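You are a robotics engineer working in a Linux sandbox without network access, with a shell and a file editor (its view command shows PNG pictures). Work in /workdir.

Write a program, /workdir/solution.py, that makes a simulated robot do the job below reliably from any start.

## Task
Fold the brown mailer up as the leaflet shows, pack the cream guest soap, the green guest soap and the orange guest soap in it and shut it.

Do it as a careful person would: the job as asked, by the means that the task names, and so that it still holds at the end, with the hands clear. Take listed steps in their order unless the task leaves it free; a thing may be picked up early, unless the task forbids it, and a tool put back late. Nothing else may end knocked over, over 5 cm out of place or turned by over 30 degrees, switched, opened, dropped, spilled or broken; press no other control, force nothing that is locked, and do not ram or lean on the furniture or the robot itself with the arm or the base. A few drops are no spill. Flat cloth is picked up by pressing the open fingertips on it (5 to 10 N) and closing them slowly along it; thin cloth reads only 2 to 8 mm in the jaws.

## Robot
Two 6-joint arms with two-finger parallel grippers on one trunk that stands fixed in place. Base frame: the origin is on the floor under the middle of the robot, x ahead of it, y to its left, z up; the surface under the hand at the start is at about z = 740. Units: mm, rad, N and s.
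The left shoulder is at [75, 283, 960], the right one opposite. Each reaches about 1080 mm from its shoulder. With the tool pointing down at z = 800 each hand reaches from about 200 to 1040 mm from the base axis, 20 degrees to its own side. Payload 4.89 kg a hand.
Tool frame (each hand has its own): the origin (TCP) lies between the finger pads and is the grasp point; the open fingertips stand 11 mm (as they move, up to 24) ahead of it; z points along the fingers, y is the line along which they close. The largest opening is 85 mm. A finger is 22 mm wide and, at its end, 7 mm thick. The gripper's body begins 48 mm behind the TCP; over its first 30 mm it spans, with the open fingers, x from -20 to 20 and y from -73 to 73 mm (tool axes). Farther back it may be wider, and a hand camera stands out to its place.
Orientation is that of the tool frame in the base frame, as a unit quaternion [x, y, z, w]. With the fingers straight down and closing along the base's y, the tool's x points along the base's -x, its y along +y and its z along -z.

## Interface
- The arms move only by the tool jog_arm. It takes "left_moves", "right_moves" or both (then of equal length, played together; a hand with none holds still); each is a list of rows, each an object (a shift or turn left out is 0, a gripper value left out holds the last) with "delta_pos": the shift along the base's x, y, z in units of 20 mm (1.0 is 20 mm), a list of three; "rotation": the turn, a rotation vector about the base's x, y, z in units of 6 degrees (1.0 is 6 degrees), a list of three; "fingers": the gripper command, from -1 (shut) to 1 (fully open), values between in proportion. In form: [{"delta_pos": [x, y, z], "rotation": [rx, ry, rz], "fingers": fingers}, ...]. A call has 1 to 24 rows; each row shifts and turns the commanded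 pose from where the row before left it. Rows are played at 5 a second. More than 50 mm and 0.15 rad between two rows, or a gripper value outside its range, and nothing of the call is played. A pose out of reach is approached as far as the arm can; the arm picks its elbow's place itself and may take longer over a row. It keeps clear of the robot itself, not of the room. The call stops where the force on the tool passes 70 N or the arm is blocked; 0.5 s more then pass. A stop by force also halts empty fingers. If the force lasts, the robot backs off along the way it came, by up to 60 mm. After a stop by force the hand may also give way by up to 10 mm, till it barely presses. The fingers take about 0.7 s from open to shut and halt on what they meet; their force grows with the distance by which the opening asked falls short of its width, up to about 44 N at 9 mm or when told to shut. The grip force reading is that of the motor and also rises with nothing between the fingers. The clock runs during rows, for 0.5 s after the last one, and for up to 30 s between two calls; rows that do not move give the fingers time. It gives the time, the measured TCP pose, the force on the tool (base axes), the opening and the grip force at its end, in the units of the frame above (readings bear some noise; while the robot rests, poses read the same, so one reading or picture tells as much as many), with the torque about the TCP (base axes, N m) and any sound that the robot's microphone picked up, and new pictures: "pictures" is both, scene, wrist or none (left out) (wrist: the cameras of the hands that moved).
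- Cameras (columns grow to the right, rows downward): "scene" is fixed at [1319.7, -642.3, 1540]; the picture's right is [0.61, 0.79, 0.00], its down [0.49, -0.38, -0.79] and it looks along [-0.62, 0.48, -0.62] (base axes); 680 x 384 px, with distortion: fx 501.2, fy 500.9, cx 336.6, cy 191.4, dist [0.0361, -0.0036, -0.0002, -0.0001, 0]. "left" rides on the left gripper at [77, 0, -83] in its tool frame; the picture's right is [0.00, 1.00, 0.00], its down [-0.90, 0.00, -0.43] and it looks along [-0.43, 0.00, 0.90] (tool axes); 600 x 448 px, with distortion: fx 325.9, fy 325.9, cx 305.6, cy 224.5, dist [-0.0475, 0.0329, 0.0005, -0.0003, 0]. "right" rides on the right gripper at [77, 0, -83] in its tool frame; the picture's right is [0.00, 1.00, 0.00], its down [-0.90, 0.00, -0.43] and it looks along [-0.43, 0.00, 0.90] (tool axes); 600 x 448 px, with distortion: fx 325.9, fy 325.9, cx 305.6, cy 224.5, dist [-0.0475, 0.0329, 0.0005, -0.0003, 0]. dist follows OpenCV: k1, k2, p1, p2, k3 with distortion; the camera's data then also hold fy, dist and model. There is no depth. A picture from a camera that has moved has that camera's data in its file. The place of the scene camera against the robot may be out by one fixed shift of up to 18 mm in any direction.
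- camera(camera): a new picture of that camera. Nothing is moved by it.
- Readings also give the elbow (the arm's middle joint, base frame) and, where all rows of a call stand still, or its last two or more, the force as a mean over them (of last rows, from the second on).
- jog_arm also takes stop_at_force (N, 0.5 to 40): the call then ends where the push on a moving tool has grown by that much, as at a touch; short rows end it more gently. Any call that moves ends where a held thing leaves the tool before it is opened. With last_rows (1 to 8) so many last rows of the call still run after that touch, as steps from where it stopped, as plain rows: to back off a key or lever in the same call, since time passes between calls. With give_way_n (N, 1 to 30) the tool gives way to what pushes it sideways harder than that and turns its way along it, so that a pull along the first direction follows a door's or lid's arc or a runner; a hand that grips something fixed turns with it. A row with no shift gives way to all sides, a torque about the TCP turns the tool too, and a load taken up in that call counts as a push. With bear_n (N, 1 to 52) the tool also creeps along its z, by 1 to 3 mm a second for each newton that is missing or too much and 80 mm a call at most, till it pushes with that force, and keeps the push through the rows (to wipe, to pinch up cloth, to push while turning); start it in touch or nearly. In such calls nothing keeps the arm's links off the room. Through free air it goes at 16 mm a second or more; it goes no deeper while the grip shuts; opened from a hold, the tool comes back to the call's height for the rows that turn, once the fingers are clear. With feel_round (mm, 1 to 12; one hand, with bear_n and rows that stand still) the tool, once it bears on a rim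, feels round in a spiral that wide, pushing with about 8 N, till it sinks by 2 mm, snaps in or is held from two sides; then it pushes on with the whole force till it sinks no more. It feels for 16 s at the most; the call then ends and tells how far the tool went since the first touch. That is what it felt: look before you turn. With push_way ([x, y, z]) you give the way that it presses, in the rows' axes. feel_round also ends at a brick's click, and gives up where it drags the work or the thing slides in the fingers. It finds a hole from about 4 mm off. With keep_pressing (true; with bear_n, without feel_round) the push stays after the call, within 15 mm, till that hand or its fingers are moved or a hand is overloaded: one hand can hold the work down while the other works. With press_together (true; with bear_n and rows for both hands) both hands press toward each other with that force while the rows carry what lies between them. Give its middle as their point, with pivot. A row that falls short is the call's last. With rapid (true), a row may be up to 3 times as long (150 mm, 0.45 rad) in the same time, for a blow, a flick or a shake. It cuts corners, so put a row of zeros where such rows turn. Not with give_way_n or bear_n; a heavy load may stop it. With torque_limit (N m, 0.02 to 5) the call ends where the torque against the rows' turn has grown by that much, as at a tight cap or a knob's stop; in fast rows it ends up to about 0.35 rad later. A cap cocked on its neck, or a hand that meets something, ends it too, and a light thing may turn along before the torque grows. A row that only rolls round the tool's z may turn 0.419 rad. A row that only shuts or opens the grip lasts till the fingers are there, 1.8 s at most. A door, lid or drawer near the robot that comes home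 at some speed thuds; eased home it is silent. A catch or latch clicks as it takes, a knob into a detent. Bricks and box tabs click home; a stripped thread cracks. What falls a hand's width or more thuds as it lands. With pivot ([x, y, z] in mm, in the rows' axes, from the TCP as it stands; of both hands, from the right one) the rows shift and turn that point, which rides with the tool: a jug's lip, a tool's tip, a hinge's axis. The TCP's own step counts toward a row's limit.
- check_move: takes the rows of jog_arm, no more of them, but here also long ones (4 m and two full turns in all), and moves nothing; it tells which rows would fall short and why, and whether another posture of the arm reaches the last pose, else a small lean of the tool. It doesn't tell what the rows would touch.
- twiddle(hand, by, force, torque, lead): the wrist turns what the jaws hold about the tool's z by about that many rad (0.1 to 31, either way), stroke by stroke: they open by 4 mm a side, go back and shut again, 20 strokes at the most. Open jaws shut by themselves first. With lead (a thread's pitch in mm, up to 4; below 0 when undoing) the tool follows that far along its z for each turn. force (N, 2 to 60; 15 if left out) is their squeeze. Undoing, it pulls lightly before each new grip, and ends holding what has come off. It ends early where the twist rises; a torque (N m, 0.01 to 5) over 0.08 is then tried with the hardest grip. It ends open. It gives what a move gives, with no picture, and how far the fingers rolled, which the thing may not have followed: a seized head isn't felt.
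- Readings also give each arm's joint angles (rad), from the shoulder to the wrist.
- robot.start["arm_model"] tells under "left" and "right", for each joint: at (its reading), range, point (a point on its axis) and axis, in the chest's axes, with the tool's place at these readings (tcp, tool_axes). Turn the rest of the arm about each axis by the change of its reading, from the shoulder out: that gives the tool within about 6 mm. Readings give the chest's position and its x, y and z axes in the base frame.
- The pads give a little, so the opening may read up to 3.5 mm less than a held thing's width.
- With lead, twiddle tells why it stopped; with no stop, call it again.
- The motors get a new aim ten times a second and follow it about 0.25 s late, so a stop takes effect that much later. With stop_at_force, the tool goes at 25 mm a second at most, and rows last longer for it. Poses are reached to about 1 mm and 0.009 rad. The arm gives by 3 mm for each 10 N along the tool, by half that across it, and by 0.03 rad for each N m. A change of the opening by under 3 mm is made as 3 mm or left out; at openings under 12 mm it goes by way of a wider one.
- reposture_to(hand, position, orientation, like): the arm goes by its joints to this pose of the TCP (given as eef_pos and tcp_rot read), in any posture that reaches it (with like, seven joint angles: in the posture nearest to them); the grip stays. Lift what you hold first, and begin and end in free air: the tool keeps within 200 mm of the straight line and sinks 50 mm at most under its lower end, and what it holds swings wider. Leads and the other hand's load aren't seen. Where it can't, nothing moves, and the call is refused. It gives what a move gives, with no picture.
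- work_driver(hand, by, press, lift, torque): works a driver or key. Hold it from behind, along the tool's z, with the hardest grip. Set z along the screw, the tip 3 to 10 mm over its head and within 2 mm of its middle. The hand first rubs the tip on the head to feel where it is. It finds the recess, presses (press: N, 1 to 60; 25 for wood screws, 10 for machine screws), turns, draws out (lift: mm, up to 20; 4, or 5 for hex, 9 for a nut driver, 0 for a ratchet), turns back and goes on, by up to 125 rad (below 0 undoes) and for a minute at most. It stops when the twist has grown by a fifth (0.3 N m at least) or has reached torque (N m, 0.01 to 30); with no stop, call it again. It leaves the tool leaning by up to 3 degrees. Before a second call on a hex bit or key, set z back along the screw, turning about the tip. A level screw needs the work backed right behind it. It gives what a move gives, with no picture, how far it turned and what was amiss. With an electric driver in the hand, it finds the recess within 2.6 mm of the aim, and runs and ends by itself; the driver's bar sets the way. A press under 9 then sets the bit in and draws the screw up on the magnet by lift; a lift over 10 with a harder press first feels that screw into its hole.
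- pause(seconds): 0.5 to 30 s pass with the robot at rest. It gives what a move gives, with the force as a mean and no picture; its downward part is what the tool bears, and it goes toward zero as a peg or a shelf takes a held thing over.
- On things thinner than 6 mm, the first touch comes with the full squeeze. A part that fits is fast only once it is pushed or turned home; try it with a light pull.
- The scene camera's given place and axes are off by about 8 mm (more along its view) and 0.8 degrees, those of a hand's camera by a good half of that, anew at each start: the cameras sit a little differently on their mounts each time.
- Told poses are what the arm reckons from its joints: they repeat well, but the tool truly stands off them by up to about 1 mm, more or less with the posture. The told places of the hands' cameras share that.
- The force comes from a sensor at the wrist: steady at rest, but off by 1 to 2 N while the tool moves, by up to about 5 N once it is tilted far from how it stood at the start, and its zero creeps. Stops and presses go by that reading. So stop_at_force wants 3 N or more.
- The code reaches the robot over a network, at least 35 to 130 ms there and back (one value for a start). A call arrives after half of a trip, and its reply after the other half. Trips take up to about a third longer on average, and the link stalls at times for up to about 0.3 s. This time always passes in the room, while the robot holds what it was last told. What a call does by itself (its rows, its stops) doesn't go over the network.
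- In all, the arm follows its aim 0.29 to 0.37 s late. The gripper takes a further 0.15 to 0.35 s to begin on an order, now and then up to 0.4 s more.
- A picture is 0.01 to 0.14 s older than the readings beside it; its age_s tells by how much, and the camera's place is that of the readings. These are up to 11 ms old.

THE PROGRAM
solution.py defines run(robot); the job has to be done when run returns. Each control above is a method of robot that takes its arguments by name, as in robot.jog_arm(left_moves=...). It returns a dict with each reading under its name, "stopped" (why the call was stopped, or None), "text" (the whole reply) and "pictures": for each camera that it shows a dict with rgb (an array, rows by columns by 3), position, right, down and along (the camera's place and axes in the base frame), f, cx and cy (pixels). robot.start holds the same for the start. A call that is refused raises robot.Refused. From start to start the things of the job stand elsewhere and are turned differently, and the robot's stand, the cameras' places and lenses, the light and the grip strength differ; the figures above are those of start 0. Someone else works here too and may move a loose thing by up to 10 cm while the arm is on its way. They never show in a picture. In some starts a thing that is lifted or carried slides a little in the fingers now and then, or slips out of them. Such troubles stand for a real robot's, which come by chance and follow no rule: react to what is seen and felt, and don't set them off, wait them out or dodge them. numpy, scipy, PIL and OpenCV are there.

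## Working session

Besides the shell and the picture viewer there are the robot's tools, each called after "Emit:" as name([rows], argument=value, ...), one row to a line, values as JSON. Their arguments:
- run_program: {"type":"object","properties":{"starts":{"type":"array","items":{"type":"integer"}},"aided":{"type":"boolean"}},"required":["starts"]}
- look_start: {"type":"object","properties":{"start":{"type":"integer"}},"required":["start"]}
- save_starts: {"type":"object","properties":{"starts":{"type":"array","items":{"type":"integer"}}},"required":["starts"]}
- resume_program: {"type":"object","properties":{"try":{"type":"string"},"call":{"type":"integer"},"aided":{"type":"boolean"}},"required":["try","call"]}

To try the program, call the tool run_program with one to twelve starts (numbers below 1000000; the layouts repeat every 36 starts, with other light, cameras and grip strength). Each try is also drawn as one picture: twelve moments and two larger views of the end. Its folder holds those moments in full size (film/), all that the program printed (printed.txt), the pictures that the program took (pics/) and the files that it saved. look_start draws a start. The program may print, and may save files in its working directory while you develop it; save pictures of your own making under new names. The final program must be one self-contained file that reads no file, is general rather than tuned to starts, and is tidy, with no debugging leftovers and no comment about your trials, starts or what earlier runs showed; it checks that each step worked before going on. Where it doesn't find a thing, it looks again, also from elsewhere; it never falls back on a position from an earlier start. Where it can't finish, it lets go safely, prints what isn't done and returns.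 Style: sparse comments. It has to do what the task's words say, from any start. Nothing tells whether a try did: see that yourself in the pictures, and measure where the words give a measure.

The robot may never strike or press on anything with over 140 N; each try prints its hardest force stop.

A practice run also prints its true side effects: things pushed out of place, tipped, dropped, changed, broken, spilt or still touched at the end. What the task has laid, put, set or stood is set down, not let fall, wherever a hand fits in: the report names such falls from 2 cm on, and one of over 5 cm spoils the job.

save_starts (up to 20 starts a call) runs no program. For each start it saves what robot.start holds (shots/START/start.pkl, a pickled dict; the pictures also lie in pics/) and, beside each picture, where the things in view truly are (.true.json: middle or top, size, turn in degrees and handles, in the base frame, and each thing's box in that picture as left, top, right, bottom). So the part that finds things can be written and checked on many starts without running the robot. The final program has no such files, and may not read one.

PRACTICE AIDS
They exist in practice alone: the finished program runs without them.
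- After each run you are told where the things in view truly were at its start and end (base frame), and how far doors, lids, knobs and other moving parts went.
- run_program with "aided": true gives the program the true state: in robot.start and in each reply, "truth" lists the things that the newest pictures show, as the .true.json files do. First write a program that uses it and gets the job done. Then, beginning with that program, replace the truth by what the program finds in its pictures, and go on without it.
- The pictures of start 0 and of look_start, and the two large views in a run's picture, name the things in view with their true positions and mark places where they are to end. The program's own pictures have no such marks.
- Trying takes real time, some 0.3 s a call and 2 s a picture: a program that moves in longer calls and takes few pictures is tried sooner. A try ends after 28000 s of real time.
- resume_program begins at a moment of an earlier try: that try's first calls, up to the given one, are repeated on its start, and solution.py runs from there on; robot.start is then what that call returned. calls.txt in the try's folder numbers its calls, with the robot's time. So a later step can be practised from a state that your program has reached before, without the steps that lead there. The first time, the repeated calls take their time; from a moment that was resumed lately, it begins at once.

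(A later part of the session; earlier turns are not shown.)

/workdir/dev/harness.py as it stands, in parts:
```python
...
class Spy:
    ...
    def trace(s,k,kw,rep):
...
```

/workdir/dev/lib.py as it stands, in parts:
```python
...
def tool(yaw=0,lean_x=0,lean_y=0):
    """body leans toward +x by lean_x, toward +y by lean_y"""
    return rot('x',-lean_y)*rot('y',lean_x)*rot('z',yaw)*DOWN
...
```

Emit:
run_program(starts=[33,0,2], aided=true)

```text
start 33: the program ran to its end; ended at 526 s after 213 calls; force stops 0; side effects: none; picture: runs/052_start33/film.png
truly, at the start (base frame, mm): brown mailer middle [892.0, -267.0, 741.0], turned 89.0 degrees; cream guest soap middle [958.0, 118.0, 755.0], turned 77.0 degrees; brown mailer inside top [888.0, -267.0, 743.0], turned 89.0 degrees; green guest soap middle [886.0, 137.0, 755.0], turned 72.0 degrees; orange guest soap middle [815.0, 156.0, 755.0], turned 76.0 degrees; brown mailer tuck flap middle [650.0, -264.0, 741.0], turned to -0.0 degrees (shut 90.0, open 0.0); brown mailer lid middle [728.0, -265.0, 741.0], turned to -0.0 degrees (shut 90.0, open 0.0); brown mailer left lid wing middle [725.0, -372.0, 741.0], turned to 0.0 degrees (shut 90.0, open 0.0); guest soap tray middle [886.0, 137.0, 746.0], turned 75.0 degrees; brown mailer right lid wing middle [728.0, -159.0, 741.0], turned to 0.0 degrees (shut 90.0, open 0.0); brown mailer back wall middle [809.0, -266.0, 741.0], turned to -0.0 degrees (shut 90.0, open 0.0); brown mailer left back ear middle [809.0, -386.0, 741.0], turned to 0.0 degrees (shut 90.0, open 0.0); brown mailer right back ear middle [812.0, -147.0, 741.0], turned to 0.0 degrees (shut 90.0, open 0.0)
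truly, at the end (base frame, mm): brown mailer middle [585.0, 8.0, 742.0], turned 90.0 degrees; cream guest soap middle [958.0, 118.0, 755.0], turned 77.0 degrees; brown mailer inside top [581.0, 8.0, 743.0], turned 90.0 degrees; green guest soap middle [886.0, 137.0, 755.0], turned 72.0 degrees; orange guest soap middle [815.0, 156.0, 755.0], turned 76.0 degrees; brown mailer left lid wing middle [519.0, -97.0, 850.0], turned to 0.1 degrees (shut 90.0, open 0.0); brown mailer tuck flap middle [523.0, 9.0, 925.0], turned to 24.4 degrees (shut 90.0, open 0.0); brown mailer left inner wall middle [585.0, -107.0, 795.0], turned to 63.7 degrees (shut 90.0, open 0.0); brown mailer left wall top middle [585.0, -130.0, 780.0], turned to 48.4 degrees (shut 90.0, open 0.0); brown mailer left back ear middle [551.0, -88.0, 769.0], turned to 86.3 degrees (shut 90.0, open 0.0); brown mailer left outer wall middle [585.0, -110.0, 759.0], turned to 40.6 degrees (shut 90.0, open 0.0); brown mailer lid middle [520.0, 9.0, 849.0], turned to 0.6 degrees (shut 90.0, open 0.0); brown mailer left front ear middle [619.0, -90.0, 768.0], turned to 81.2 degrees (shut 90.0, open 0.0)
truly, parts that move: brown mailer tuck flap turns from 90 (shut) to 0 (open) degrees: -0 at the start, -0 to 90.1 on the way, 24.4 at the end; brown mailer lid turns from 90 (shut) to 0 (open) degrees: -0 at the start, -0.3 to 11.2 on the way, 0.6 at the end; brown mailer left lid wing turns from 90 (shut) to 0 (open) degrees: 0 at the start, 0 to 0.1 on the way, 0.1 at the end; brown mailer right lid wing turns from 90 (shut) to 0 (open) degrees: 0 at the start, -21.4 to 1.1 on the way, -8.8 at the end; brown mailer back wall turns from 90 (shut) to 0 (open) degrees: -0 at the start, -0.1 to 149.7 on the way,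 84.7 at the end; brown mailer left back ear turns from 90 (shut) to 0 (open) degrees: 0 at the start, -34.2 to 155 on the way, 86.3 at the end; brown mailer right back ear turns from 90 (shut) to 0 (open) degrees: 0 at the start, -34.2 to 0.4 on the way, -15.1 at the end; brown mailer right outer wall turns from 90 (shut) to 0 (open) degrees: -0 at the start, -0.2 to 0.6 on the way, 0.2 at the end
TROUBLE locking the right wall it did not come out right in four attempts

start 0: the program ran to its end; ended at 121 s after 55 calls; force stops 0; side effects: none; picture: runs/052_start0/film.png
truly, at the start (base frame, mm): brown mailer middle [790.0, -60.0, 741.0], turned 90.0 degrees; cream guest soap middle [724.0, 289.0, 755.0], turned 100.0 degrees; brown mailer inside top [786.0, -60.0, 743.0], turned 90.0 degrees; green guest soap middle [651.0, 279.0, 755.0], turned 95.0 degrees; orange guest soap middle [578.0, 268.0, 755.0], turned 99.0 degrees; guest soap tray middle [651.0, 279.0, 746.0], turned 98.0 degrees; brown mailer left lid wing middle [624.0, -166.0, 741.0], turned to 0.0 degrees (shut 90.0, open 0.0); brown mailer lid middle [626.0, -60.0, 741.0], turned to -0.0 degrees (shut 90.0, open 0.0); brown mailer left back ear middle [708.0, -180.0, 741.0], turned to 0.0 degrees (shut 90.0, open 0.0); brown mailer tuck flap middle [548.0, -60.0, 741.0], turned to -0.0 degrees (shut 90.0, open 0.0); brown mailer back wall middle [707.0, -60.0, 741.0], turned to -0.0 degrees (shut 90.0, open 0.0); brown mailer left outer wall middle [790.0, -185.0, 741.0], turned to -0.0 degrees (shut 90.0, open 0.0); brown mailer left wall top middle [790.0, -215.0, 741.0], turned to 0.0 degrees (shut 90.0, open 0.0); brown mailer right lid wing middle [624.0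, 46.0, 741.0], turned to 0.0 degrees (shut 90.0, open 0.0); brown mailer left inner wall middle [790.0, -244.0, 741.0], turned to 0.0 degrees (shut 90.0, open 0.0); brown mailer right inner wall middle [790.0, 124.0, 741.0], turned to 0.0 degrees (shut 90.0, open 0.0)
truly, at the end (base frame, mm): brown mailer middle [884.0, -49.0, 741.0], turned 79.0 degrees; cream guest soap middle [724.0, 289.0, 755.0], turned 100.0 degrees; brown mailer inside top [880.0, -48.0, 743.0], turned 79.0 degrees; green guest soap middle [651.0, 279.0, 755.0], turned 95.0 degrees; orange guest soap middle [578.0, 268.0, 755.0], turned 99.0 degrees; brown mailer tuck flap middle [727.0, -19.0, 891.0], turned to 37.6 degrees (shut 90.0, open 0.0); brown mailer lid middle [761.0, -25.0, 825.0], turned to 1.0 degrees (shut 90.0, open 0.0); brown mailer left lid wing middle [740.0, -129.0, 826.0], turned to 0.1 degrees (shut 90.0, open 0.0); brown mailer right lid wing middle [780.0, 79.0, 826.0], turned to -0.8 degrees (shut 90.0, open 0.0); brown mailer back wall middle [811.0, -35.0, 762.0], turned to 50.3 degrees (shut 90.0, open 0.0); brown mailer left back ear middle [790.0, -153.0, 761.0], turned to 1.2 degrees (shut 90.0, open 0.0); brown mailer right back ear middle [835.0, 82.0, 761.0], turned to 0.5 degrees (shut 90.0, open 0.0); brown mailer left outer wall middle [860.0, -172.0, 742.0], turned to 0.0 degrees (shut 90.0, open 0.0); brown mailer right outer wall middle [907.0, 74.0, 742.0], turned to 0.4 degrees (shut 90.0, open 0.0); brown mailer left wall top middle [854.0, -201.0, 742.0], turned to 0.2 degrees (shut 90.0, open 0.0); brown mailer right wall top middle [913.0, 103.0, 742.0], turned to 0.0 degrees (shut 90.0, open 0.0)
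truly, parts that move: brown mailer left lid wing turns from 90 (shut) to 0 (open) degrees: 0 at the start, 0 to 0.1 on the way, 0.1 at the end; brown mailer lid turns from 90 (shut) to 0 (open) degrees: -0 at the start, -0 to 8.6 on the way, 1 at the end; brown mailer left back ear turns from 90 (shut) to 0 (open) degrees: 0 at the start, 0 to 1.3 on the way, 1.2 at the end; brown mailer tuck flap turns from 90 (shut) to 0 (open) degrees: -0 at the start, -0 to 89.9 on the way, 37.6 at the end; brown mailer back wall turns from 90 (shut) to 0 (open) degrees: -0 at the start, -0.1 to 105.1 on the way, 50.3 at the end; brown mailer left outer wall turns from 90 (shut) to 0 (open) degrees: -0 at the start, -0 to 0.7 on the way, 0 at the end; brown mailer left wall top turns from 90 (shut) to 0 (open) degrees: 0 at the start, 0 to 0.2 on the way, 0.2 at the end; brown mailer right lid wing turns from 90 (shut) to 0 (open) degrees: 0 at the start, -9 to 1.3 on the way, -0.8 at the end
TROUBLE raising the back wall right hand out of reach, approached as far as the arm can: row 1 (row 1: joint 3 at its end (1 is at the shoulder); short by 29.0 mm and 0.0 rad)

start 2: the program ran to its end; ended at 594 s after 247 calls; force stops 0; side effects: none; picture: runs/052_start2/film.png
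truly, at the start (base frame, mm): brown mailer middle [890.0, -160.0, 741.0], turned 90.0 degrees; cream guest soap middle [783.0, 165.0, 755.0], turned -26.0 degrees; brown mailer inside top [886.0, -160.0, 743.0], turned 90.0 degrees; green guest soap middle [818.0, 230.0, 755.0], turned -31.0 degrees; orange guest soap middle [852.0, 296.0, 755.0], turned -27.0 degrees; brown mailer left lid wing middle [724.0, -266.0, 741.0], turned to 0.0 degrees (shut 90.0, open 0.0); brown mailer tuck flap middle [648.0, -160.0, 741.0], turned to -0.0 degrees (shut 90.0, open 0.0); brown mailer lid middle [725.0, -160.0, 741.0], turned to -0.0 degrees (shut 90.0, open 0.0); brown mailer left back ear middle [808.0, -280.0, 741.0], turned to 0.0 degrees (shut 90.0, open 0.0); guest soap tray middle [818.0, 230.0, 746.0], turned -28.0 degrees; brown mailer back wall middle [807.0, -160.0, 741.0], turned to -0.0 degrees (shut 90.0, open 0.0); mailer leaflet middle [629.0, -599.0, 873.0], turned 88.0 degrees; brown mailer left outer wall middle [890.0, -285.0, 741.0], turned to -0.0 degrees (shut 90.0, open 0.0); brown mailer left wall top middle [890.0, -315.0, 741.0], turned to 0.0 degrees (shut 90.0, open 0.0); brown mailer left inner wall middle [890.0, -344.0, 741.0], turned to 0.0 degrees (shut 90.0, open 0.0); brown mailer right lid wing middle [724.0, -54.0, 741.0], turned to 0.0 degrees (shut 90.0, open 0.0)
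truly, at the end (base frame, mm): brown mailer middle [520.0, 130.0, 741.0], turned 90.0 degrees; cream guest soap middle [783.0, 165.0, 755.0], turned -26.0 degrees; brown mailer inside top [516.0, 130.0, 743.0], turned 90.0 degrees; green guest soap middle [818.0, 230.0, 755.0], turned -31.0 degrees; orange guest soap middle [852.0, 296.0, 755.0], turned -27.0 degrees; brown mailer left lid wing middle [455.0, 24.0, 850.0], turned to 0.2 degrees (shut 90.0, open 0.0); brown mailer right lid wing middle [456.0, 237.0, 850.0], turned to -0.5 degrees (shut 90.0, open 0.0); brown mailer tuck flap middle [459.0, 130.0, 925.0], turned to 25.2 degrees (shut 90.0, open 0.0); brown mailer left inner wall middle [519.0, 15.0, 795.0], turned to 60.6 degrees (shut 90.0, open 0.0); brown mailer right inner wall middle [521.0, 314.0, 742.0], turned to 0.5 degrees (shut 90.0, open 0.0); brown mailer left wall top middle [519.0, -8.0, 780.0], turned to 50.6 degrees (shut 90.0, open 0.0); brown mailer right wall top middle [521.0, 285.0, 742.0], turned to -0.6 degrees (shut 90.0, open 0.0); brown mailer left outer wall middle [519.0, 12.0, 759.0], turned to 40.7 degrees (shut 90.0, open 0.0); brown mailer right back ear middle [457.0, 249.0, 766.0], turned to -13.3 degrees (shut 90.0, open 0.0); brown mailer left back ear middle [486.0, 35.0, 768.0], turned to 89.3 degrees (shut 90.0, open 0.0); brown mailer left front ear middle [553.0, 31.0, 768.0], turned to 81.6 degrees (shut 90.0, open 0.0)
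truly, parts that move: brown mailer left lid wing turns from 90 (shut) to 0 (open) degrees: 0 at the start, 0 to 0.3 on the way, 0.2 at the end; brown mailer tuck flap turns from 90 (shut) to 0 (open) degrees: -0 at the start, -0 to 90.3 on the way, 25.2 at the end; brown mailer lid turns from 90 (shut) to 0 (open) degrees: -0 at the start, -1.5 to 9.4 on the way, -1.4 at the end; brown mailer left back ear turns from 90 (shut) to 0 (open) degrees: 0 at the start, -30.6 to 154.4 on the way, 89.3 at the end; brown mailer back wall turns from 90 (shut) to 0 (open) degrees: -0 at the start, -0.1 to 148.8 on the way, 86.5 at the end; brown mailer left outer wall turns from 90 (shut) to 0 (open) degrees: -0 at the start, -0.1 to 90.5 on the way, 40.7 at the end; brown mailer left wall top turns from 90 (shut) to 0 (open) degrees: 0 at the start, -2.3 to 88.7 on the way, 50.6 at the end; brown mailer left inner wall turns from 90 (shut) to 0 (open) degrees: 0 at the start, 0 to 110 on the way, 60.6 at the end
TROUBLE locking the right wall it did not come out right in four attempts
```

```bash
cd /workdir; for k in 33 0 2; do echo == $k; cut -c1-220 runs/052_start$k/log.txt; done
```

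```text
== 33
TAG 1798401007_5162_285
  #11 True moved [-1.1 -5.3 -0.7] err [0.4 1.5 0.8] |  [-2.9 -0.3  9.3  0.1 -0.2 -0.1]
survey[] -> True #11 t=17
  #14 True moved [-0.4 -1.5 -0.8] err [-0.8  3.1  0.8] |  
  #19 True moved [ 1.8 -4.1 -0.8] err [-1.3  3.6  0.7] |  
  #42 True moved [17.6 -2.6  0. ] err [-1.8 -0.2 -0.2] flap=52(+2) |  [-0.5 -2.5 -4.8  0.1  0.2 -0.2]
bring_blank[] -> True #42 t=91
  #60 True moved [2.8 1.2 0.2] err [1.3 0.7 0.9] back=56(+0) lid=1(-1) flap=24(+4) | Lwing=-9 
raise_back_wall[] -> True #61 t=145
  #84 True moved [-1.3 -1.7 -1.9] err [1.4 1.4 1. ] back=55(+0) lid=1(-1) flap=24(+3) front=87(+2) | LfrontE=-13 RfrontE=-13 
raise_front_wall[] -> True #85 t=207
  #102 True moved [ 2.6 -1.4 -0. ] err [-0.2  1.7  0.9] back=88(+2) flap=24(-1) front=87(+0) | RbackE=-15 LbackE=-15 
square_back_wall[] -> True #103 t=258
  #112 True moved [-1.4 -1.   0. ] err [-0.1  1.1  0.3] | flap=24 back=85 front=87 
make_room[] -> True #113 t=284
  #132 True moved [ 1.1 -1.1 -0.3] err [-1.1  1.4  0. ] lid=1(-6) flap=24(+2) front=82(-0) | RbackE=92 RfrontE=86 
fold_ears[-1] -> True #133 t=349
fold_side[-1] -> True #169 t=438
  #179 True moved [ 2.1 -0.4 -0. ] err [2.8 4.8 0.3] lid=1(-10) flap=24(+7) | RbackE=87 Router=46 Rtop=48 Rinner=55 RfrontE=82 
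lock_side[-1] -> False #180 t=460
  #190 True moved [-2.8 -4.8 -0.3] err [2.3 4.4 0. ] lid=1(-9) flap=24(+6) | Router=43 Rinner=60 
lock_side[-1] -> False #191 t=482
  #201 True moved [-2.3 -4.4 -0. ] err [2.5 4.2 0.2] lid=1(-8) flap=24(+6) |  
lock_side[-1] -> False #202 t=504
  #212 True moved [-2.5 -4.2 -0.2] err [ 1.9  4.3 -0.1] lid=1(-6) flap=24(+3) | Router=41 Rinner=64 
lock_side[-1] -> False #213 t=526
TROUBLE locking the right wall it did not come out right in four attempts
== 0
TAG 1798401006_5156_594
  #11 True moved [ 6.4 -4.1  0.4] err [-1.4  0.9 -0.2] |  [-4.  -1.6  2.2 -0.8  0.  -0.2]
survey[] -> True #11 t=17
  #14 True moved [ 1.4 -0.9  0.2] err [-2.9  0.3 -0.3] |  
  #19 True moved [ 2.9 -0.3  0.3] err [-2.8  0.1 -0.3] |  
  #41 True moved [17.  -3.1  0. ] err [-1.   1.8 -0.1] flap=52(+1) |  [-0.1  0.6  2.3 -0.2  0.1 -0.1]
bring_blank[] -> True #41 t=83
  BLOCKED raise_back_wall #49 right hand out of reach, approached as far as the arm can: row 21 (row 21: the arm is stretched; sho
TROUBLE raising the back wall right hand out of reach, approached as far as the arm can: row 1 (row 1: joint 3 at its end (1 is at the shoulder); short by 29.0 mm and 0.0 rad)
== 2
TAG 1798401007_5170_734
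  #11 True moved [-0.5 11.6  0.3] err [1.2 0.1 0.1] |  [ 4.8 -1.5 -7.2 -0.3  0.5  0.2]
survey[] -> True #11 t=16
  #14 True moved [-1.2 -0.1 -0.1] err [0.3 1.  0.1] |  
  #19 True moved [-0.3 -1.  -0.1] err [ 0.6  0.5 -0.1] |  
  #41 True moved [16.8 -2.6  0. ] err [-0.9  0.2 -0.3] flap=51(-0) |  [ 3.7  5.   1.7 -0.8  0.9 -0.3]
bring_blank[] -> True #41 t=87
  #59 True moved [ 2.9 -0.2  1.3] err [ 2.3  0.4 -0.3] back=56(+0) lid=1(+0) flap=24(+1) |  
raise_back_wall[] -> True #60 t=142
  #83 True moved [-1.3 -0.4 -0.7] err [ 3.1  0.3 -0.1] back=56(-1) lid=1(+1) flap=25(+1) front=1(+67) |  
raise_front_wall[] -> False #84 t=203
  #107 True moved [-3.1 -1.3 -0.9] err [ 2.9  0.4 -0. ] back=55(-1) lid=1(+1) flap=25(+1) front=86(+2) | LfrontE=-12 RfrontE=-12 
raise_front_wall[] -> True #108 t=263
  #125 True moved [0.1 0.6 1. ] err [ 1.4 -0.2 -0.1] back=87(+1) flap=25(-2) front=86(+1) | RbackE=-13 LbackE=-13 
square_back_wall[] -> True #126 t=311
  #135 True moved [-2.2  0.4  0. ] err [ 1.1  0.3 -0. ] | flap=25 back=86 front=86 
make_room[] -> False #136 t=335
  #145 True moved [-2.2  0.   0. ] err [0.7 0.3 0. ] |  
make_room[] -> True #146 t=358
  #165 True moved [-0.7 -0.3 -0. ] err [0.  0.5 0. ] lid=1(-5) flap=25(+1) front=82(-1) | RbackE=91 RfrontE=85 
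fold_ears[-1] -> True #166 t=421
fold_side[-1] -> True #203 t=508
  #213 True moved [ 1.   0.5 -0. ] err [ 1.6  4.1 -0.3] lid=-2(-3) flap=25(-2) | Router=46 Rtop=51 Rinner=52 RfrontE=82 
lock_side[-1] -> False #214 t=530
  #224 True moved [-1.6 -3.1  0.3] err [ 2.1  2.5 -0.2] lid=-1(-3) flap=25(-1) | Router=43 Rinner=57 
lock_side[-1] -> False #225 t=552
  #235 True moved [-2.1 -2.5  0.2] err [ 2.1  2.3 -0.1] lid=-1(-3) flap=25(-1) |  
lock_side[-1] -> False #236 t=573
  #246 True moved [-2.1 -2.3  0.1] err [ 2.2  3.1 -0.1] lid=-1(-3) flap=25(-1) | Rinner=61 
lock_side[-1] -> False #247 t=594
TROUBLE locking the right wall it did not come out right in four attempts
```

```bash
cd /workdir && tr_() { awk -v a=$2 -v b=$3 '$1+0>=a && $1+0<=b' runs/$1/trace.txt | sed -e 's/ jog//' | cut -c1-${4:-250}; }; tr_ 052_start33 152 177; echo; grep -n "fold_side" runs/047_start33/trace.txt
```

```text
152 t=398 l[5 36 3 -90 7 6] w0.0 F(-3 5 36) R[-1 -185 71 180 -0 0] w0.0 F(0 0 0)  | Rinner=26 front=82 back=84 Router=51 LfrontE=-13 LbackE=-15 RfrontE=86 RbackE=92 d=[ 2.1 -0.4 -0. ]
153 t=400 l[5 36 3 -90 7 6] w0.0 F(-3 5 35) R[-1 -104 67 180 -0 0] w0.0 F(1 -1 0)  | Rinner=34 Rtop=3 Router=89 front=82 RbackE=92 RfrontE=89 back=84 LfrontE=-13 LbackE=-15 d=[ 2.1 -0.4 -0. ]
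154 t=403 l[5 36 3 -90 7 6] w0.0 F(-2 4 34) R[-1 -90 57 180 -0 0] w0.0 F(-6 0 24)  | Rtop=76 Rinner=32 Router=91 RbackE=99 RfrontE=97 front=82 back=83 LfrontE=-13 LbackE=-15 d=[ 2.1 -0.4 -0. ]
155 pau t=410 l[6 36 3 -90 7 6] w0.0 F(-2 4 34) r[-1 -90 56 180 -0 -0] w0.0 F(-5 0 22)  | Rtop=83 Rinner=24 Router=91 RbackE=98 RfrontE=98 front=83 back=84 LfrontE=-13 LbackE=-15 d=[ 2.1 -1.4 -0. ]
156 t=410 l[5 36 3 -90 7 6] w0.0 F(-2 4 34) R[-1 -92 60 180 -0 0] w0.0 F(0 -0 0)  | Rtop=58 Rinner=24 Router=90 RbackE=92 front=83 RfrontE=90 back=84 LfrontE=-13 LbackE=-15 d=[ 2.1 -1.4 -0. ]
157 t=412 l[5 36 3 -90 7 6] w0.0 F(-3 4 35) R[-1 -104 55 180 -0 -0] w59.6 F(-0 -0 1)  | Rtop=60 Rinner=34 Router=85 RbackE=92 RfrontE=89 front=83 back=84 LfrontE=-13 LbackE=-15 d=[ 2.1 -1.4 -0. ]
158 t=414 l[6 36 3 -90 7 6] w0.0 F(-3 4 34) R[-2 -105 45 180 -0 -0] w59.6 F(1 -0 2)  | Rtop=72 Router=86 Rinner=52 RbackE=92 RfrontE=89 front=83 back=84 LfrontE=-13 LbackE=-15 d=[ 2.1 -1.4 -0. ]
159 t=416 l[6 36 3 -90 7 6] w0.0 F(-2 4 35) R[-1 -81 44 180 -0 0] w41.7 F(0 -1 1)  | Rtop=67 Rinner=51 Router=89 RbackE=89 RfrontE=89 front=83 back=84 LfrontE=-13 LbackE=-15 d=[ 2.1 -1.4 -0. ]
160 t=417 l[6 36 3 -90 7 6] w0.0 F(-2 4 35) R[-1 -83 31 180 0 0] w34.4 F(0 -2 3)  | Rtop=78 Rinner=58 Router=91 RbackE=94 RfrontE=93 front=83 back=84 LfrontE=-13 LbackE=-15 d=[ 2.1 -1.4 -0. ]
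161 t=419 l[5 36 3 -90 7 6] w0.0 F(-2 1 3) R[-1 -89 17 180 -0 0] w22.7 F(0 -1 1)  STOP stopped in row 5 (right hand): the held thing left the tool; the commanded pose is now the | Rinner=78 Router=90 Rtop=84 RbackE=93 RfrontE=93 front=84 back=84 Lfro
162 t=420 L[6 36 2 -90 7 5] w0.0 F(-7 6 38) R[-1 -89 15 180 0 0] w23.2 F(-1 -4 5)  | Rinner=77 Router=90 Rtop=84 RbackE=92 RfrontE=92 front=84 back=84 LfrontE=-13 LbackE=-15 d=[ 2.1 -1.4 -0. ]
163 t=422 l[6 36 2 -90 7 5] w0.0 F(-7 6 38) R[-0 -96 14 180 0 0] w9.2 F(-1 -6 4)  | Rinner=110 Router=90 Rtop=70 RbackE=90 RfrontE=90 front=84 back=84 LfrontE=-13 LbackE=-15 d=[ 2.1 -1.4 -0. ]
164 t=424 l[6 36 3 -90 7 5] w0.0 F(-7 6 38) R[-0 -96 15 180 0 0] w9.2 F(3 -5 -9)  | Rinner=110 Router=90 Rtop=70 RbackE=90 RfrontE=90 front=84 back=84 LfrontE=-13 LbackE=-15 d=[ 2.1 -1.4 -0. ]
165 t=426 l[6 36 3 -90 7 5] w0.0 F(-7 6 38) R[-0 -94 13 180 -0 -0] w38.4 F(0 0 0)  | Rinner=109 Router=90 Rtop=70 RbackE=90 RfrontE=90 front=84 back=84 LfrontE=-13 LbackE=-15 d=[ 2.1 -1.4 -0. ]
166 t=427 l[6 36 3 -90 7 5] w0.0 F(-6 6 38) R[0 -149 130 180 -0 -0] w38.4 F(0 0 -1)  | front=84 back=84 LfrontE=-13 LbackE=-15 Rtop=70 Rinner=109 Lwing=-9 d=[ 2.1 -1.4 -0. ]
167 t=432 l[6 36 3 -90 7 6] w0.0 F(-5 4 38) R[-103 -319 326 60 -0 0] w58.8 F(1 1 -0)  | front=84 back=84 LfrontE=-13 LbackE=-15 Lwing=-9 RfrontE=86 RbackE=87 d=[ 2.1 -1.4 -0. ]
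168 t=434 L[15 45 107 -90 7 6] w0.0 F(-0 1 0) r[-102 -320 329 60 -0 0] w58.8 F(0 0 -0)  | Lwing=-9 flap=24 front=84 LfrontE=-13 back=84 LbackE=-15 Rinner=64 d=[ 2.1 -1.4 -0. ]
169 t=438 L[-102 552 234 -60 0 0] w59.1 F(-0 1 -0) r[-102 -319 329 60 -0 0] w58.8 F(0 0 -1)  | flap=24 Rtop=48 Rinner=64 RbackE=87 Router=52 RfrontE=86 d=[ 2.1 -1.4 -0. ]
170 t=442 l[-102 552 239 -60 0 0] w59.1 F(-0 2 0) R[19 -122 118 90 -0 -20] w45.6 F(-0 0 0)  | Rinner=64 Rtop=48 RfrontE=86 Router=52 RbackE=87 flap=24 front=84 back=84 Lwing=-9 d=[ 2.1 -1.4 -0. ]
171 t=443 l[-102 552 239 -60 0 0] w59.1 F(-0 1 0) R[9 -101 67 90 -0 -20] w45.6 F(-0 -0 0)  | Rinner=64 Rtop=48 RfrontE=86 Router=52 RbackE=87 front=84 back=84 flap=24 Lwing=-9 d=[ 2.1 -1.4 -0. ]
172 t=446 l[-103 551 239 -60 0 0] w59.1 F(0 1 0) R[10 -104 54 90 0 -20] w48.4 F(-6 -10 36)  | Rinner=41 Rtop=78 RfrontE=81 Router=44 RbackE=87 front=85 back=84 flap=24 Lwing=-9 d=[ 2.1 -1.4 -0. ]
173 t=447 l[-102 551 238 -60 0 0] w59.1 F(0 -0 0) R[10 -120 125 90 -0 -20] w45.1 F(-0 0 -0)  STOP stopped in row 3 (right hand): the held thing left the tool; the commanded pose is now the | Rinner=55 Rtop=48 RfrontE=82 Router=46 RbackE=87 flap=24 fr
174 t=448 L[-103 552 241 -60 0 0] w59.1 F(-1 0 1) R[8 -133 159 90 -0 -20] w45.1 F(-0 0 -0)  | Rinner=55 Rtop=48 flap=24 RfrontE=82 Router=46 RbackE=87 front=85 back=84 Lwing=-9 d=[ 2.1 -0.4 -0. ]
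175 t=451 l[-103 551 241 -60 0 0] w59.1 F(-1 1 1) R[-104 -319 327 60 -0 0] w59.1 F(1 0 -0)  | flap=24 Rinner=55 Rtop=48 RbackE=87 Router=46 RfrontE=82 d=[ 2.1 -0.4 -0. ]
176 t=455 l[-103 552 241 -60 0 0] w59.1 F(0 0 1) R[47 0 247 -0 16 -0] w85.1 F(0 0 -0)  | flap=24 Lwing=-9 front=85 Rinner=55 RfrontE=82 back=84 Rtop=48 LfrontE=-13 RbackE=87 d=[ 2.1 -0.4 -0. ]

31:fold_side(-1,)
96:fold_side(1,)
```

```bash
cd /workdir && tr_() { awk -v a=$2 -v b=$3 '$1+0>=a && $1+0<=b' runs/$1/trace.txt | sed -e 's/ jog//' | cut -c1-${4:-250}; }; tr_ 052_start0 41 55; echo; tr_ 052_start2 61 76;
```

```text
42 t=90 L[-2 61 302 -63 21 17] w11.6 F(0 -0 1) r[-194 -318 330 60 0 0] w60.0 F(-0 -0 0)  |  d=[ 1.  -1.8  0.1]
43 t=92 L[10 74 100 -90 25 20] w0.0 F(1 0 0) r[-194 -318 330 60 0 0] w60.0 F(-0 0 -0)  |  d=[ 1.  -1.8  0.1]
44 t=93 L[-0 74 14 -90 25 20] w0.0 F(1 1 0) r[-194 -318 330 60 0 0] w60.0 F(0 0 0)  |  d=[ 1.  -1.8  0.1]
45 t=94 L[1 74 7 -89 25 20] w0.0 F(-7 2 31) r[-194 -318 331 60 0 0] w60.0 F(0 -0 0)  |  d=[ 1.  -1.8  0.1]
46 t=96 L[1 74 7 -90 25 20] w0.0 F(-9 1 46) r[-195 -318 331 60 0 0] w60.0 F(0 -0 0)  |  d=[ 1.  -1.8  0.1]
47 t=101 l[1 74 7 -89 25 20] w0.0 F(-9 1 46) R[-228 16 20 90 -0 0] w60.0 F(1 0 -0)  | flap=52 d=[ 2.  -1.8  0.1]
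48 t=104 l[1 74 7 -89 25 21] w0.0 F(-8 1 46) R[-217 16 25 90 -0 -0] w2.8 F(-4 -1 1)  | flap=90 d=[ 2.  -1.8  0.1]
49 t=109 l[2 73 7 -89 26 20] w0.0 F(-2 -3 44) R[16 14 169 90 34 0] w3.2 F(-4 -2 0)  | flap=10 Lwing=-9 lid=9 back=105 d=[ 4.  -2.8  1.1]
50 t=111 l[2 73 7 -90 25 20] w0.0 F(-4 -2 46) R[21 14 175 90 33 -0] w23.2 F(-0 1 0)  | flap=38 back=99 lid=6 d=[ 5.  -2.8  1.1]
51 t=112 l[2 73 7 -90 25 20] w0.0 F(-4 -2 45) R[21 14 177 90 33 -0] w23.2 F(-1 0 -0)  | flap=39 back=98 lid=6 d=[ 5.  -2.8  1.1]
52 t=113 l[3 73 7 -90 25 20] w0.0 F(-4 -2 46) R[21 13 179 90 33 -0] w23.2 F(-0 0 -0)  | flap=39 back=98 lid=6 d=[ 5.  -2.8  1.1]
53 t=116 L[62 126 115 -90 25 20] w0.0 F(0 0 -0) r[22 14 178 90 33 -0] w23.2 F(-0 0 0)  | flap=43 lid=6 back=96 d=[8.  0.2 0.1]
54 t=120 L[-200 592 216 -60 0 -0] w60.0 F(0 -1 0) r[22 14 178 90 33 -0] w23.2 F(-0 -0 0)  | flap=45 lid=6 back=95 d=[12.   0.2  0.1]
55 t=121 l[-200 592 221 -60 0 -0] w60.0 F(0 -1 0) R[21 13 187 90 32 -1] w22.8 F(0 1 -1)  | flap=38 back=50 d=[208.  -17.8 -10.9]

61 t=146 l[-186 675 240 -61 -0 0] w59.6 F(-0 -1 0) R[129 -39 136 0 -0 0] w0.0 F(-0 -0 0)  | back=56 d=[-2.3 -0.4  0.3]
62 t=151 L[-32 68 105 -90 -10 25] w0.0 F(-2 1 0) r[130 -39 130 0 -0 0] w0.0 F(-0 -0 0)  | back=56 flap=24 d=[-2.3 -0.4  0.3]
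63 t=153 L[-22 65 14 -90 -10 25] w0.0 F(-3 1 0) r[130 -40 130 0 -0 0] w0.0 F(-0 -0 0)  | back=56 flap=24 d=[-2.3 -0.4  0.3]
64 t=155 L[-22 65 7 -90 -10 25] w0.0 F(-7 1 24) r[129 -40 131 0 -0 0] w0.0 F(0 -0 0)  | back=56 flap=24 d=[-2.3 -0.4  0.3]
65 t=156 L[-22 65 6 -90 -11 25] w0.0 F(-14 3 43) r[129 -40 131 0 -0 0] w0.0 F(0 -0 0)  | back=56 flap=24 d=[-2.3 -0.4 -0.7]
66 t=158 l[-22 65 6 -90 -10 26] w0.0 F(-14 3 44) R[130 24 70 0 -0 0] w0.0 F(-0 0 0)  | back=56 flap=24 d=[-2.3 -0.4 -0.7]
67 t=159 l[-21 65 6 -90 -10 26] w0.0 F(-14 3 43) R[129 23 8 0 -0 0] w0.0 F(-0 -0 0)  | back=56 flap=24 d=[-1.3 -0.4 -0.7]
68 t=161 l[-21 65 6 -90 -10 26] w0.0 F(-14 3 44) R[119 23 0 0 -1 0] w0.0 F(14 0 2)  | back=56 d=[-1.3 -0.4 -0.7]
69 t=163 l[-21 65 6 -90 -10 26] w0.0 F(-14 3 44) R[106 24 25 0 -0 0] w0.0 F(-0 -0 -0)  | back=56 d=[-2.3 -0.4 -0.7]
70 t=166 l[-21 65 6 -90 -11 26] w0.0 F(-14 3 43) R[119 23 -0 0 -1 0] w0.0 F(10 -1 2)  | back=56 d=[-2.3 -1.4 -0.7]
71 t=168 l[-21 65 6 -90 -11 26] w0.0 F(-13 3 43) R[70 24 43 0 -0 0] w0.0 F(-1 -0 0)  | back=56 d=[-2.3 -1.4 -0.7]
72 t=170 l[-21 65 6 -90 -11 26] w0.0 F(-13 3 43) R[125 24 79 0 -0 0] w0.0 F(-0 -0 -0)  | back=56 flap=25 d=[-2.3 -1.4 -0.7]
73 t=171 l[-21 65 6 -90 -11 26] w0.0 F(-13 3 43) R[121 24 30 0 -0 0] w0.0 F(-0 -0 0)  | back=56 flap=25 d=[-2.3 -1.4 -0.7]
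74 t=175 l[-20 65 6 -90 -11 26] w0.0 F(-12 3 43) R[28 24 21 0 -0 0] w0.0 F(-0 -0 0)  | back=56 d=[-1.3 -1.4 -0.7]
75 pau t=183 l[-20 64 6 -90 -11 26] w0.0 F(-11 2 42) r[28 24 21 0 -0 0] w0.0 F(-0 -0 0)  | back=56 d=[-1.3 -1.4 -0.7]
76 t=186 l[-20 65 6 -90 -11 26] w0.0 F(-10 2 42) R[81 24 44 0 -0 0] w0.0 F(-1 -0 0)  | back=56 d=[-1.3 -1.4 -0.7]
```

```bash
cd /workdir && cat > dev/tr.sh <<'E'
#!/bin/bash
awk -v a=$2 -v b=$3 '$1+0>=a && $1+0<=b' /workdir/runs/$1/trace.txt | sed -E -e 's/ jog//' -e 's/STOP stopped in (row [0-9]+) \([a-z ]+\): the held thing left the tool[^|]*/LEFT-TOOL \1 /' -e "s/ (${4:-zzz})[A-Za-z]*=[-0-9]+//g" | cut -c1-${5:-230}
E
chmod +x dev/tr.sh; sed -n '31,96p' runs/047_start33/trace.txt | awk 'NR>=24 && NR<=46' | sed -E -e 's/ jog//' -e 's/STOP[^|]*/STOP/' -e 's/ (L|flap|lid)[A-Za-z]*=[-0-9]+//g' | cut -c1-200; echo; dev/tr.sh 052_start2 190 201 'L|flap|lid'; grep -h "STOP\|reach" runs/052_start0/*.txt | cut -c1-400 | head -5
```

```text
155 t=386 l[7 35 3 -90 7 6] w0.0 F(-3 2 33) R[0 -93 60 180 0 -0] w0.0 F(0 -0 0)  | Rtop=61 Rinner=28 Router=85 front=84 RbackE=89 RfrontE=89 back=84 d=[1. 0. 0.]
156 t=388 l[7 35 3 -90 7 6] w0.0 F(-3 2 34) R[-0 -106 56 180 -0 -0] w59.9 F(0 0 0)  | Rtop=62 Rinner=36 Router=80 RbackE=89 RfrontE=88 front=84 back=84 d=[1. 0. 0.]
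157 t=389 l[7 35 3 -90 7 6] w0.0 F(-3 2 34) R[0 -106 45 180 -0 -0] w60.5 F(1 0 3)  | Rtop=64 Rinner=62 Router=82 RbackE=90 RfrontE=88 front=84 back=85 d=[1. 0. 0.]
158 t=391 l[7 35 3 -90 7 6] w0.0 F(-3 2 34) R[-0 -82 44 180 -0 -0] w41.7 F(-1 -1 0)  | Rtop=71 Rinner=49 Router=87 RbackE=89 RfrontE=89 front=85 back=85 d=[1. 0. 0.]
159 t=393 l[7 35 3 -90 7 6] w0.0 F(-3 2 34) R[0 -84 31 180 0 -0] w33.9 F(-1 0 1)  | Rtop=82 Rinner=54 Router=89 RbackE=89 RfrontE=89 front=85 back=85 d=[1. 0. 0.]
160 t=395 l[7 35 3 -90 7 6] w0.0 F(-1 1 4) R[0 -89 14 180 0 -0] w23.5 F(0 1 0)  STOP| Rinner=68 Router=89 Rtop=93 RbackE=89 RfrontE=89 front=85 back=85 d=[1. 0. 0.]
161 t=396 L[7 35 3 -90 6 6] w0.0 F(-1 3 36) R[-0 -88 14 180 0 -0] w24.1 F(2 -1 -1)  | Rinner=67 Router=89 Rtop=93 RbackE=89 RfrontE=89 front=85 back=85 d=[1. 0. 0.]
162 t=398 l[7 35 3 -90 6 6] w0.0 F(-1 3 35) R[-0 -95 15 180 0 0] w9.2 F(1 -0 4)  | Rinner=108 Router=90 Rtop=72 RbackE=90 RfrontE=90 front=85 back=85 d=[1. 0. 0.]
163 t=399 l[7 35 3 -90 6 6] w0.0 F(-1 3 36) R[-0 -95 16 180 0 0] w9.2 F(-0 -2 -10)  | Rinner=108 Router=90 Rtop=72 RbackE=90 RfrontE=90 front=85 back=85 d=[1. 0. 0.]
164 t=401 l[7 35 3 -90 6 6] w0.0 F(-1 3 35) R[-0 -94 13 180 -0 0] w38.4 F(-0 0 -0)  | Rinner=104 Router=90 Rtop=75 RbackE=90 RfrontE=90 front=85 back=85 d=[1. 0. 0.]
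165 t=403 l[7 35 3 -90 6 6] w0.0 F(-1 3 35) R[-0 -150 130 180 -0 0] w38.4 F(0 0 -1)  | front=85 back=85 Rtop=75 Rinner=104 d=[1. 0. 0.]
166 t=404 L[15 45 107 -90 7 6] w0.0 F(-1 1 0) r[-0 -150 131 180 0 0] w38.4 F(-0 0 -1)  | Rtop=75 front=85 Router=90 Rinner=104 back=85 RbackE=90 d=[0. 0. 0.]
167 t=409 L[-46 583 234 -60 -0 0] w59.1 F(0 0 1) r[0 -150 130 180 0 0] w38.4 F(0 0 -1)  | Rtop=75 Router=90 Rinner=104 RbackE=90 RfrontE=90 back=85 front=85 d=[0. 0. 0.]
168 t=414 l[-46 583 239 -60 0 0] w59.1 F(-1 0 1) R[17 -122 115 90 -0 -20] w44.5 F(0 -0 0)  | Rtop=75 Router=90 Rinner=104 RfrontE=90 RbackE=90 front=85 back=85 d=[0. 0. 0.]
169 t=415 l[-46 583 239 -60 0 0] w59.1 F(-0 0 0) R[7 -102 68 90 -0 -20] w44.5 F(-0 0 0)  | Rtop=75 Rinner=104 Router=90 RfrontE=90 RbackE=90 front=85 back=85 d=[0. 0. 0.]
170 t=418 l[-46 583 239 -60 -0 0] w59.1 F(-0 0 1) R[9 -102 52 90 -0 -21] w48.7 F(-5 -0 33) heard: click, click | Rtop=81 Router=90 Rinner=98 RfrontE=90 RbackE=90 front=88 back=88 d=[0. 0. 0.]
171 t=419 l[-46 583 239 -60 0 0] w59.1 F(-0 1 1) R[8 -120 127 90 -0 -20] w45.1 F(-0 0 -0)  STOP| Rtop=81 Router=90 Rinner=98 RfrontE=90 RbackE=90 front=88 back=88 d=[0. 0. 0.]
172 t=420 L[-45 583 240 -60 0 0] w59.1 F(0 0 0) R[7 -134 159 90 -0 -20] w44.8 F(-0 0 -0)  | Rtop=81 Router=90 Rinner=98 RfrontE=90 RbackE=90 front=88 back=88 d=[0. 0. 0.]
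173 t=423 l[-46 583 240 -60 0 0] w59.1 F(-0 0 0) R[-46 -320 328 60 -0 0] w59.9 F(0 1 -0)  | Rtop=81 RbackE=90 Router=90 Rinner=98 RfrontE=90 d=[0. 0. 0.]
174 t=426 l[-46 583 240 -60 0 0] w59.1 F(-1 1 1) R[61 1 233 0 8 0] w84.3 F(0 0 -0)  | front=88 Rtop=81 RfrontE=90 Rinner=98 Router=90 back=88 d=[0. 0. 0.]
176 t=428 l[-46 583 240 -60 0 0] w59.1 F(-0 1 1) R[-73 0 307 0 0 0] w84.3 F(0 -0 -1)  | Rtop=81 back=88 RbackE=90 Rinner=98 Router=90 front=88 d=[0. 0. 0.]
178 t=432 l[-45 583 240 -60 0 0] w59.1 F(1 1 1) R[-47 -321 338 60 0 -0] w59.1 F(0 1 -0)  | Rtop=81 RbackE=90 Router=90 Rinner=98 RfrontE=90 d=[0. 0. 0.]
bring_to(np.float64(526.0), np.float64(-22.0))

190 t=483 l[8 35 3 -90 7 5] w0.0 F(-3 2 37) R[-3 -104 56 180 -0 0] w59.2 F(-1 -0 1)  | Rtop=63 Rinner=40 Router=73 RbackE=90 front=84 RfrontE=86 back=84 d=[ 1.   0.5 -1. ]
191 t=484 l[8 35 3 -90 7 5] w0.0 F(-2 2 36) R[-3 -102 50 180 -0 -1] w60.0 F(-3 2 9)  | Rtop=54 Rinner=64 Router=77 RbackE=95 RfrontE=87 front=84 back=84 d=[ 1.   0.5 -1. ]
192 t=486 l[7 35 3 -90 7 5] w0.0 F(-3 1 37) R[-3 -80 46 180 -0 -0] w41.2 F(-0 -0 3)  | Rtop=58 Rinner=60 Router=89 RbackE=115 RfrontE=89 front=84 back=89 d=[ 1.   0.5 -1. ]
193 t=488 l[8 35 3 -90 7 5] w0.0 F(-1 -1 4) R[-3 -83 31 180 -0 -0] w33.2 F(-1 -1 1)  LEFT-TOOL row 5 | Rtop=72 Rinner=65 Router=90 RbackE=92 RfrontE=90 front=84 back=88 d=[ 1.   0.5 -1. ]
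194 t=489 L[8 35 3 -90 6 6] w0.0 F(-3 1 39) R[-1 -82 30 180 -0 -0] w33.2 F(-3 -1 2)  | Rtop=74 Rinner=64 Router=90 RbackE=91 RfrontE=90 front=84 back=87 d=[ 1.   0.5 -1. ]
195 t=491 l[8 35 4 -90 6 6] w0.0 F(-1 -0 5) R[1 -88 15 180 -0 -0] w23.2 F(-0 -1 1)  LEFT-TOOL row 6 | Rinner=73 Router=89 Rtop=89 RfrontE=89 RbackE=91 front=84 back=87 d=[ 1.   0.5 -1. ]
196 t=492 L[8 35 3 -90 6 6] w0.0 F(-2 2 40) R[1 -88 14 180 -0 -0] w23.2 F(0 -1 0)  | Rinner=73 Router=89 Rtop=89 RbackE=91 RfrontE=89 front=84 back=87 d=[ 1.   0.5 -1. ]
197 t=494 l[8 35 3 -90 6 6] w0.0 F(-1 2 40) R[-1 -94 16 180 0 0] w9.6 F(-3 1 4)  | Rinner=110 Router=90 Rtop=70 RbackE=90 RfrontE=90 front=84 back=87 d=[ 1.   0.5 -1. ]
198 t=495 l[8 35 3 -90 6 6] w0.0 F(-1 2 41) R[-0 -95 16 180 0 0] w9.6 F(-3 1 -11)  | Rinner=110 Router=90 Rtop=70 RbackE=90 RfrontE=90 front=84 back=87 d=[ 1.   0.5 -1. ]
199 t=496 l[8 35 3 -90 6 6] w0.0 F(-1 2 40) R[-1 -95 13 180 0 0] w38.4 F(-1 0 -0)  | Rinner=109 Router=90 Rtop=70 RbackE=90 RfrontE=90 front=84 back=87 d=[ 1.   0.5 -0. ]
200 t=498 l[8 35 3 -90 6 6] w0.0 F(-1 2 40) R[-0 -150 130 180 -0 0] w38.4 F(-1 0 0)  | front=84 back=87 Rtop=70 Rinner=109 d=[ 1.   0.5 -0. ]
201 t=503 l[8 35 3 -90 6 6] w0.0 F(-1 2 40) R[-39 -320 327 60 0 0] w58.4 F(-0 0 0)  | front=84 back=87 RfrontE=85 RbackE=89 Rinner=64 d=[ 1.   0.5 -0. ]
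  BLOCKED raise_back_wall #49 right hand out of reach, approached as far as the arm can: row 21 (row 21: the arm is stretched; sho
TROUBLE raising the back wall right hand out of reach, approached as far as the arm can: row 1 (row 1: joint 3 at its end (1 is at the shoulder); short by 29.0 mm and 0.0 rad)
TROUBLE raising the back wall right hand out of reach, approached as far as the arm can: row 1 (row 1: joint 3 at its end (1 is at the shoulder); short by 29.0 mm and 0.0 rad)
```

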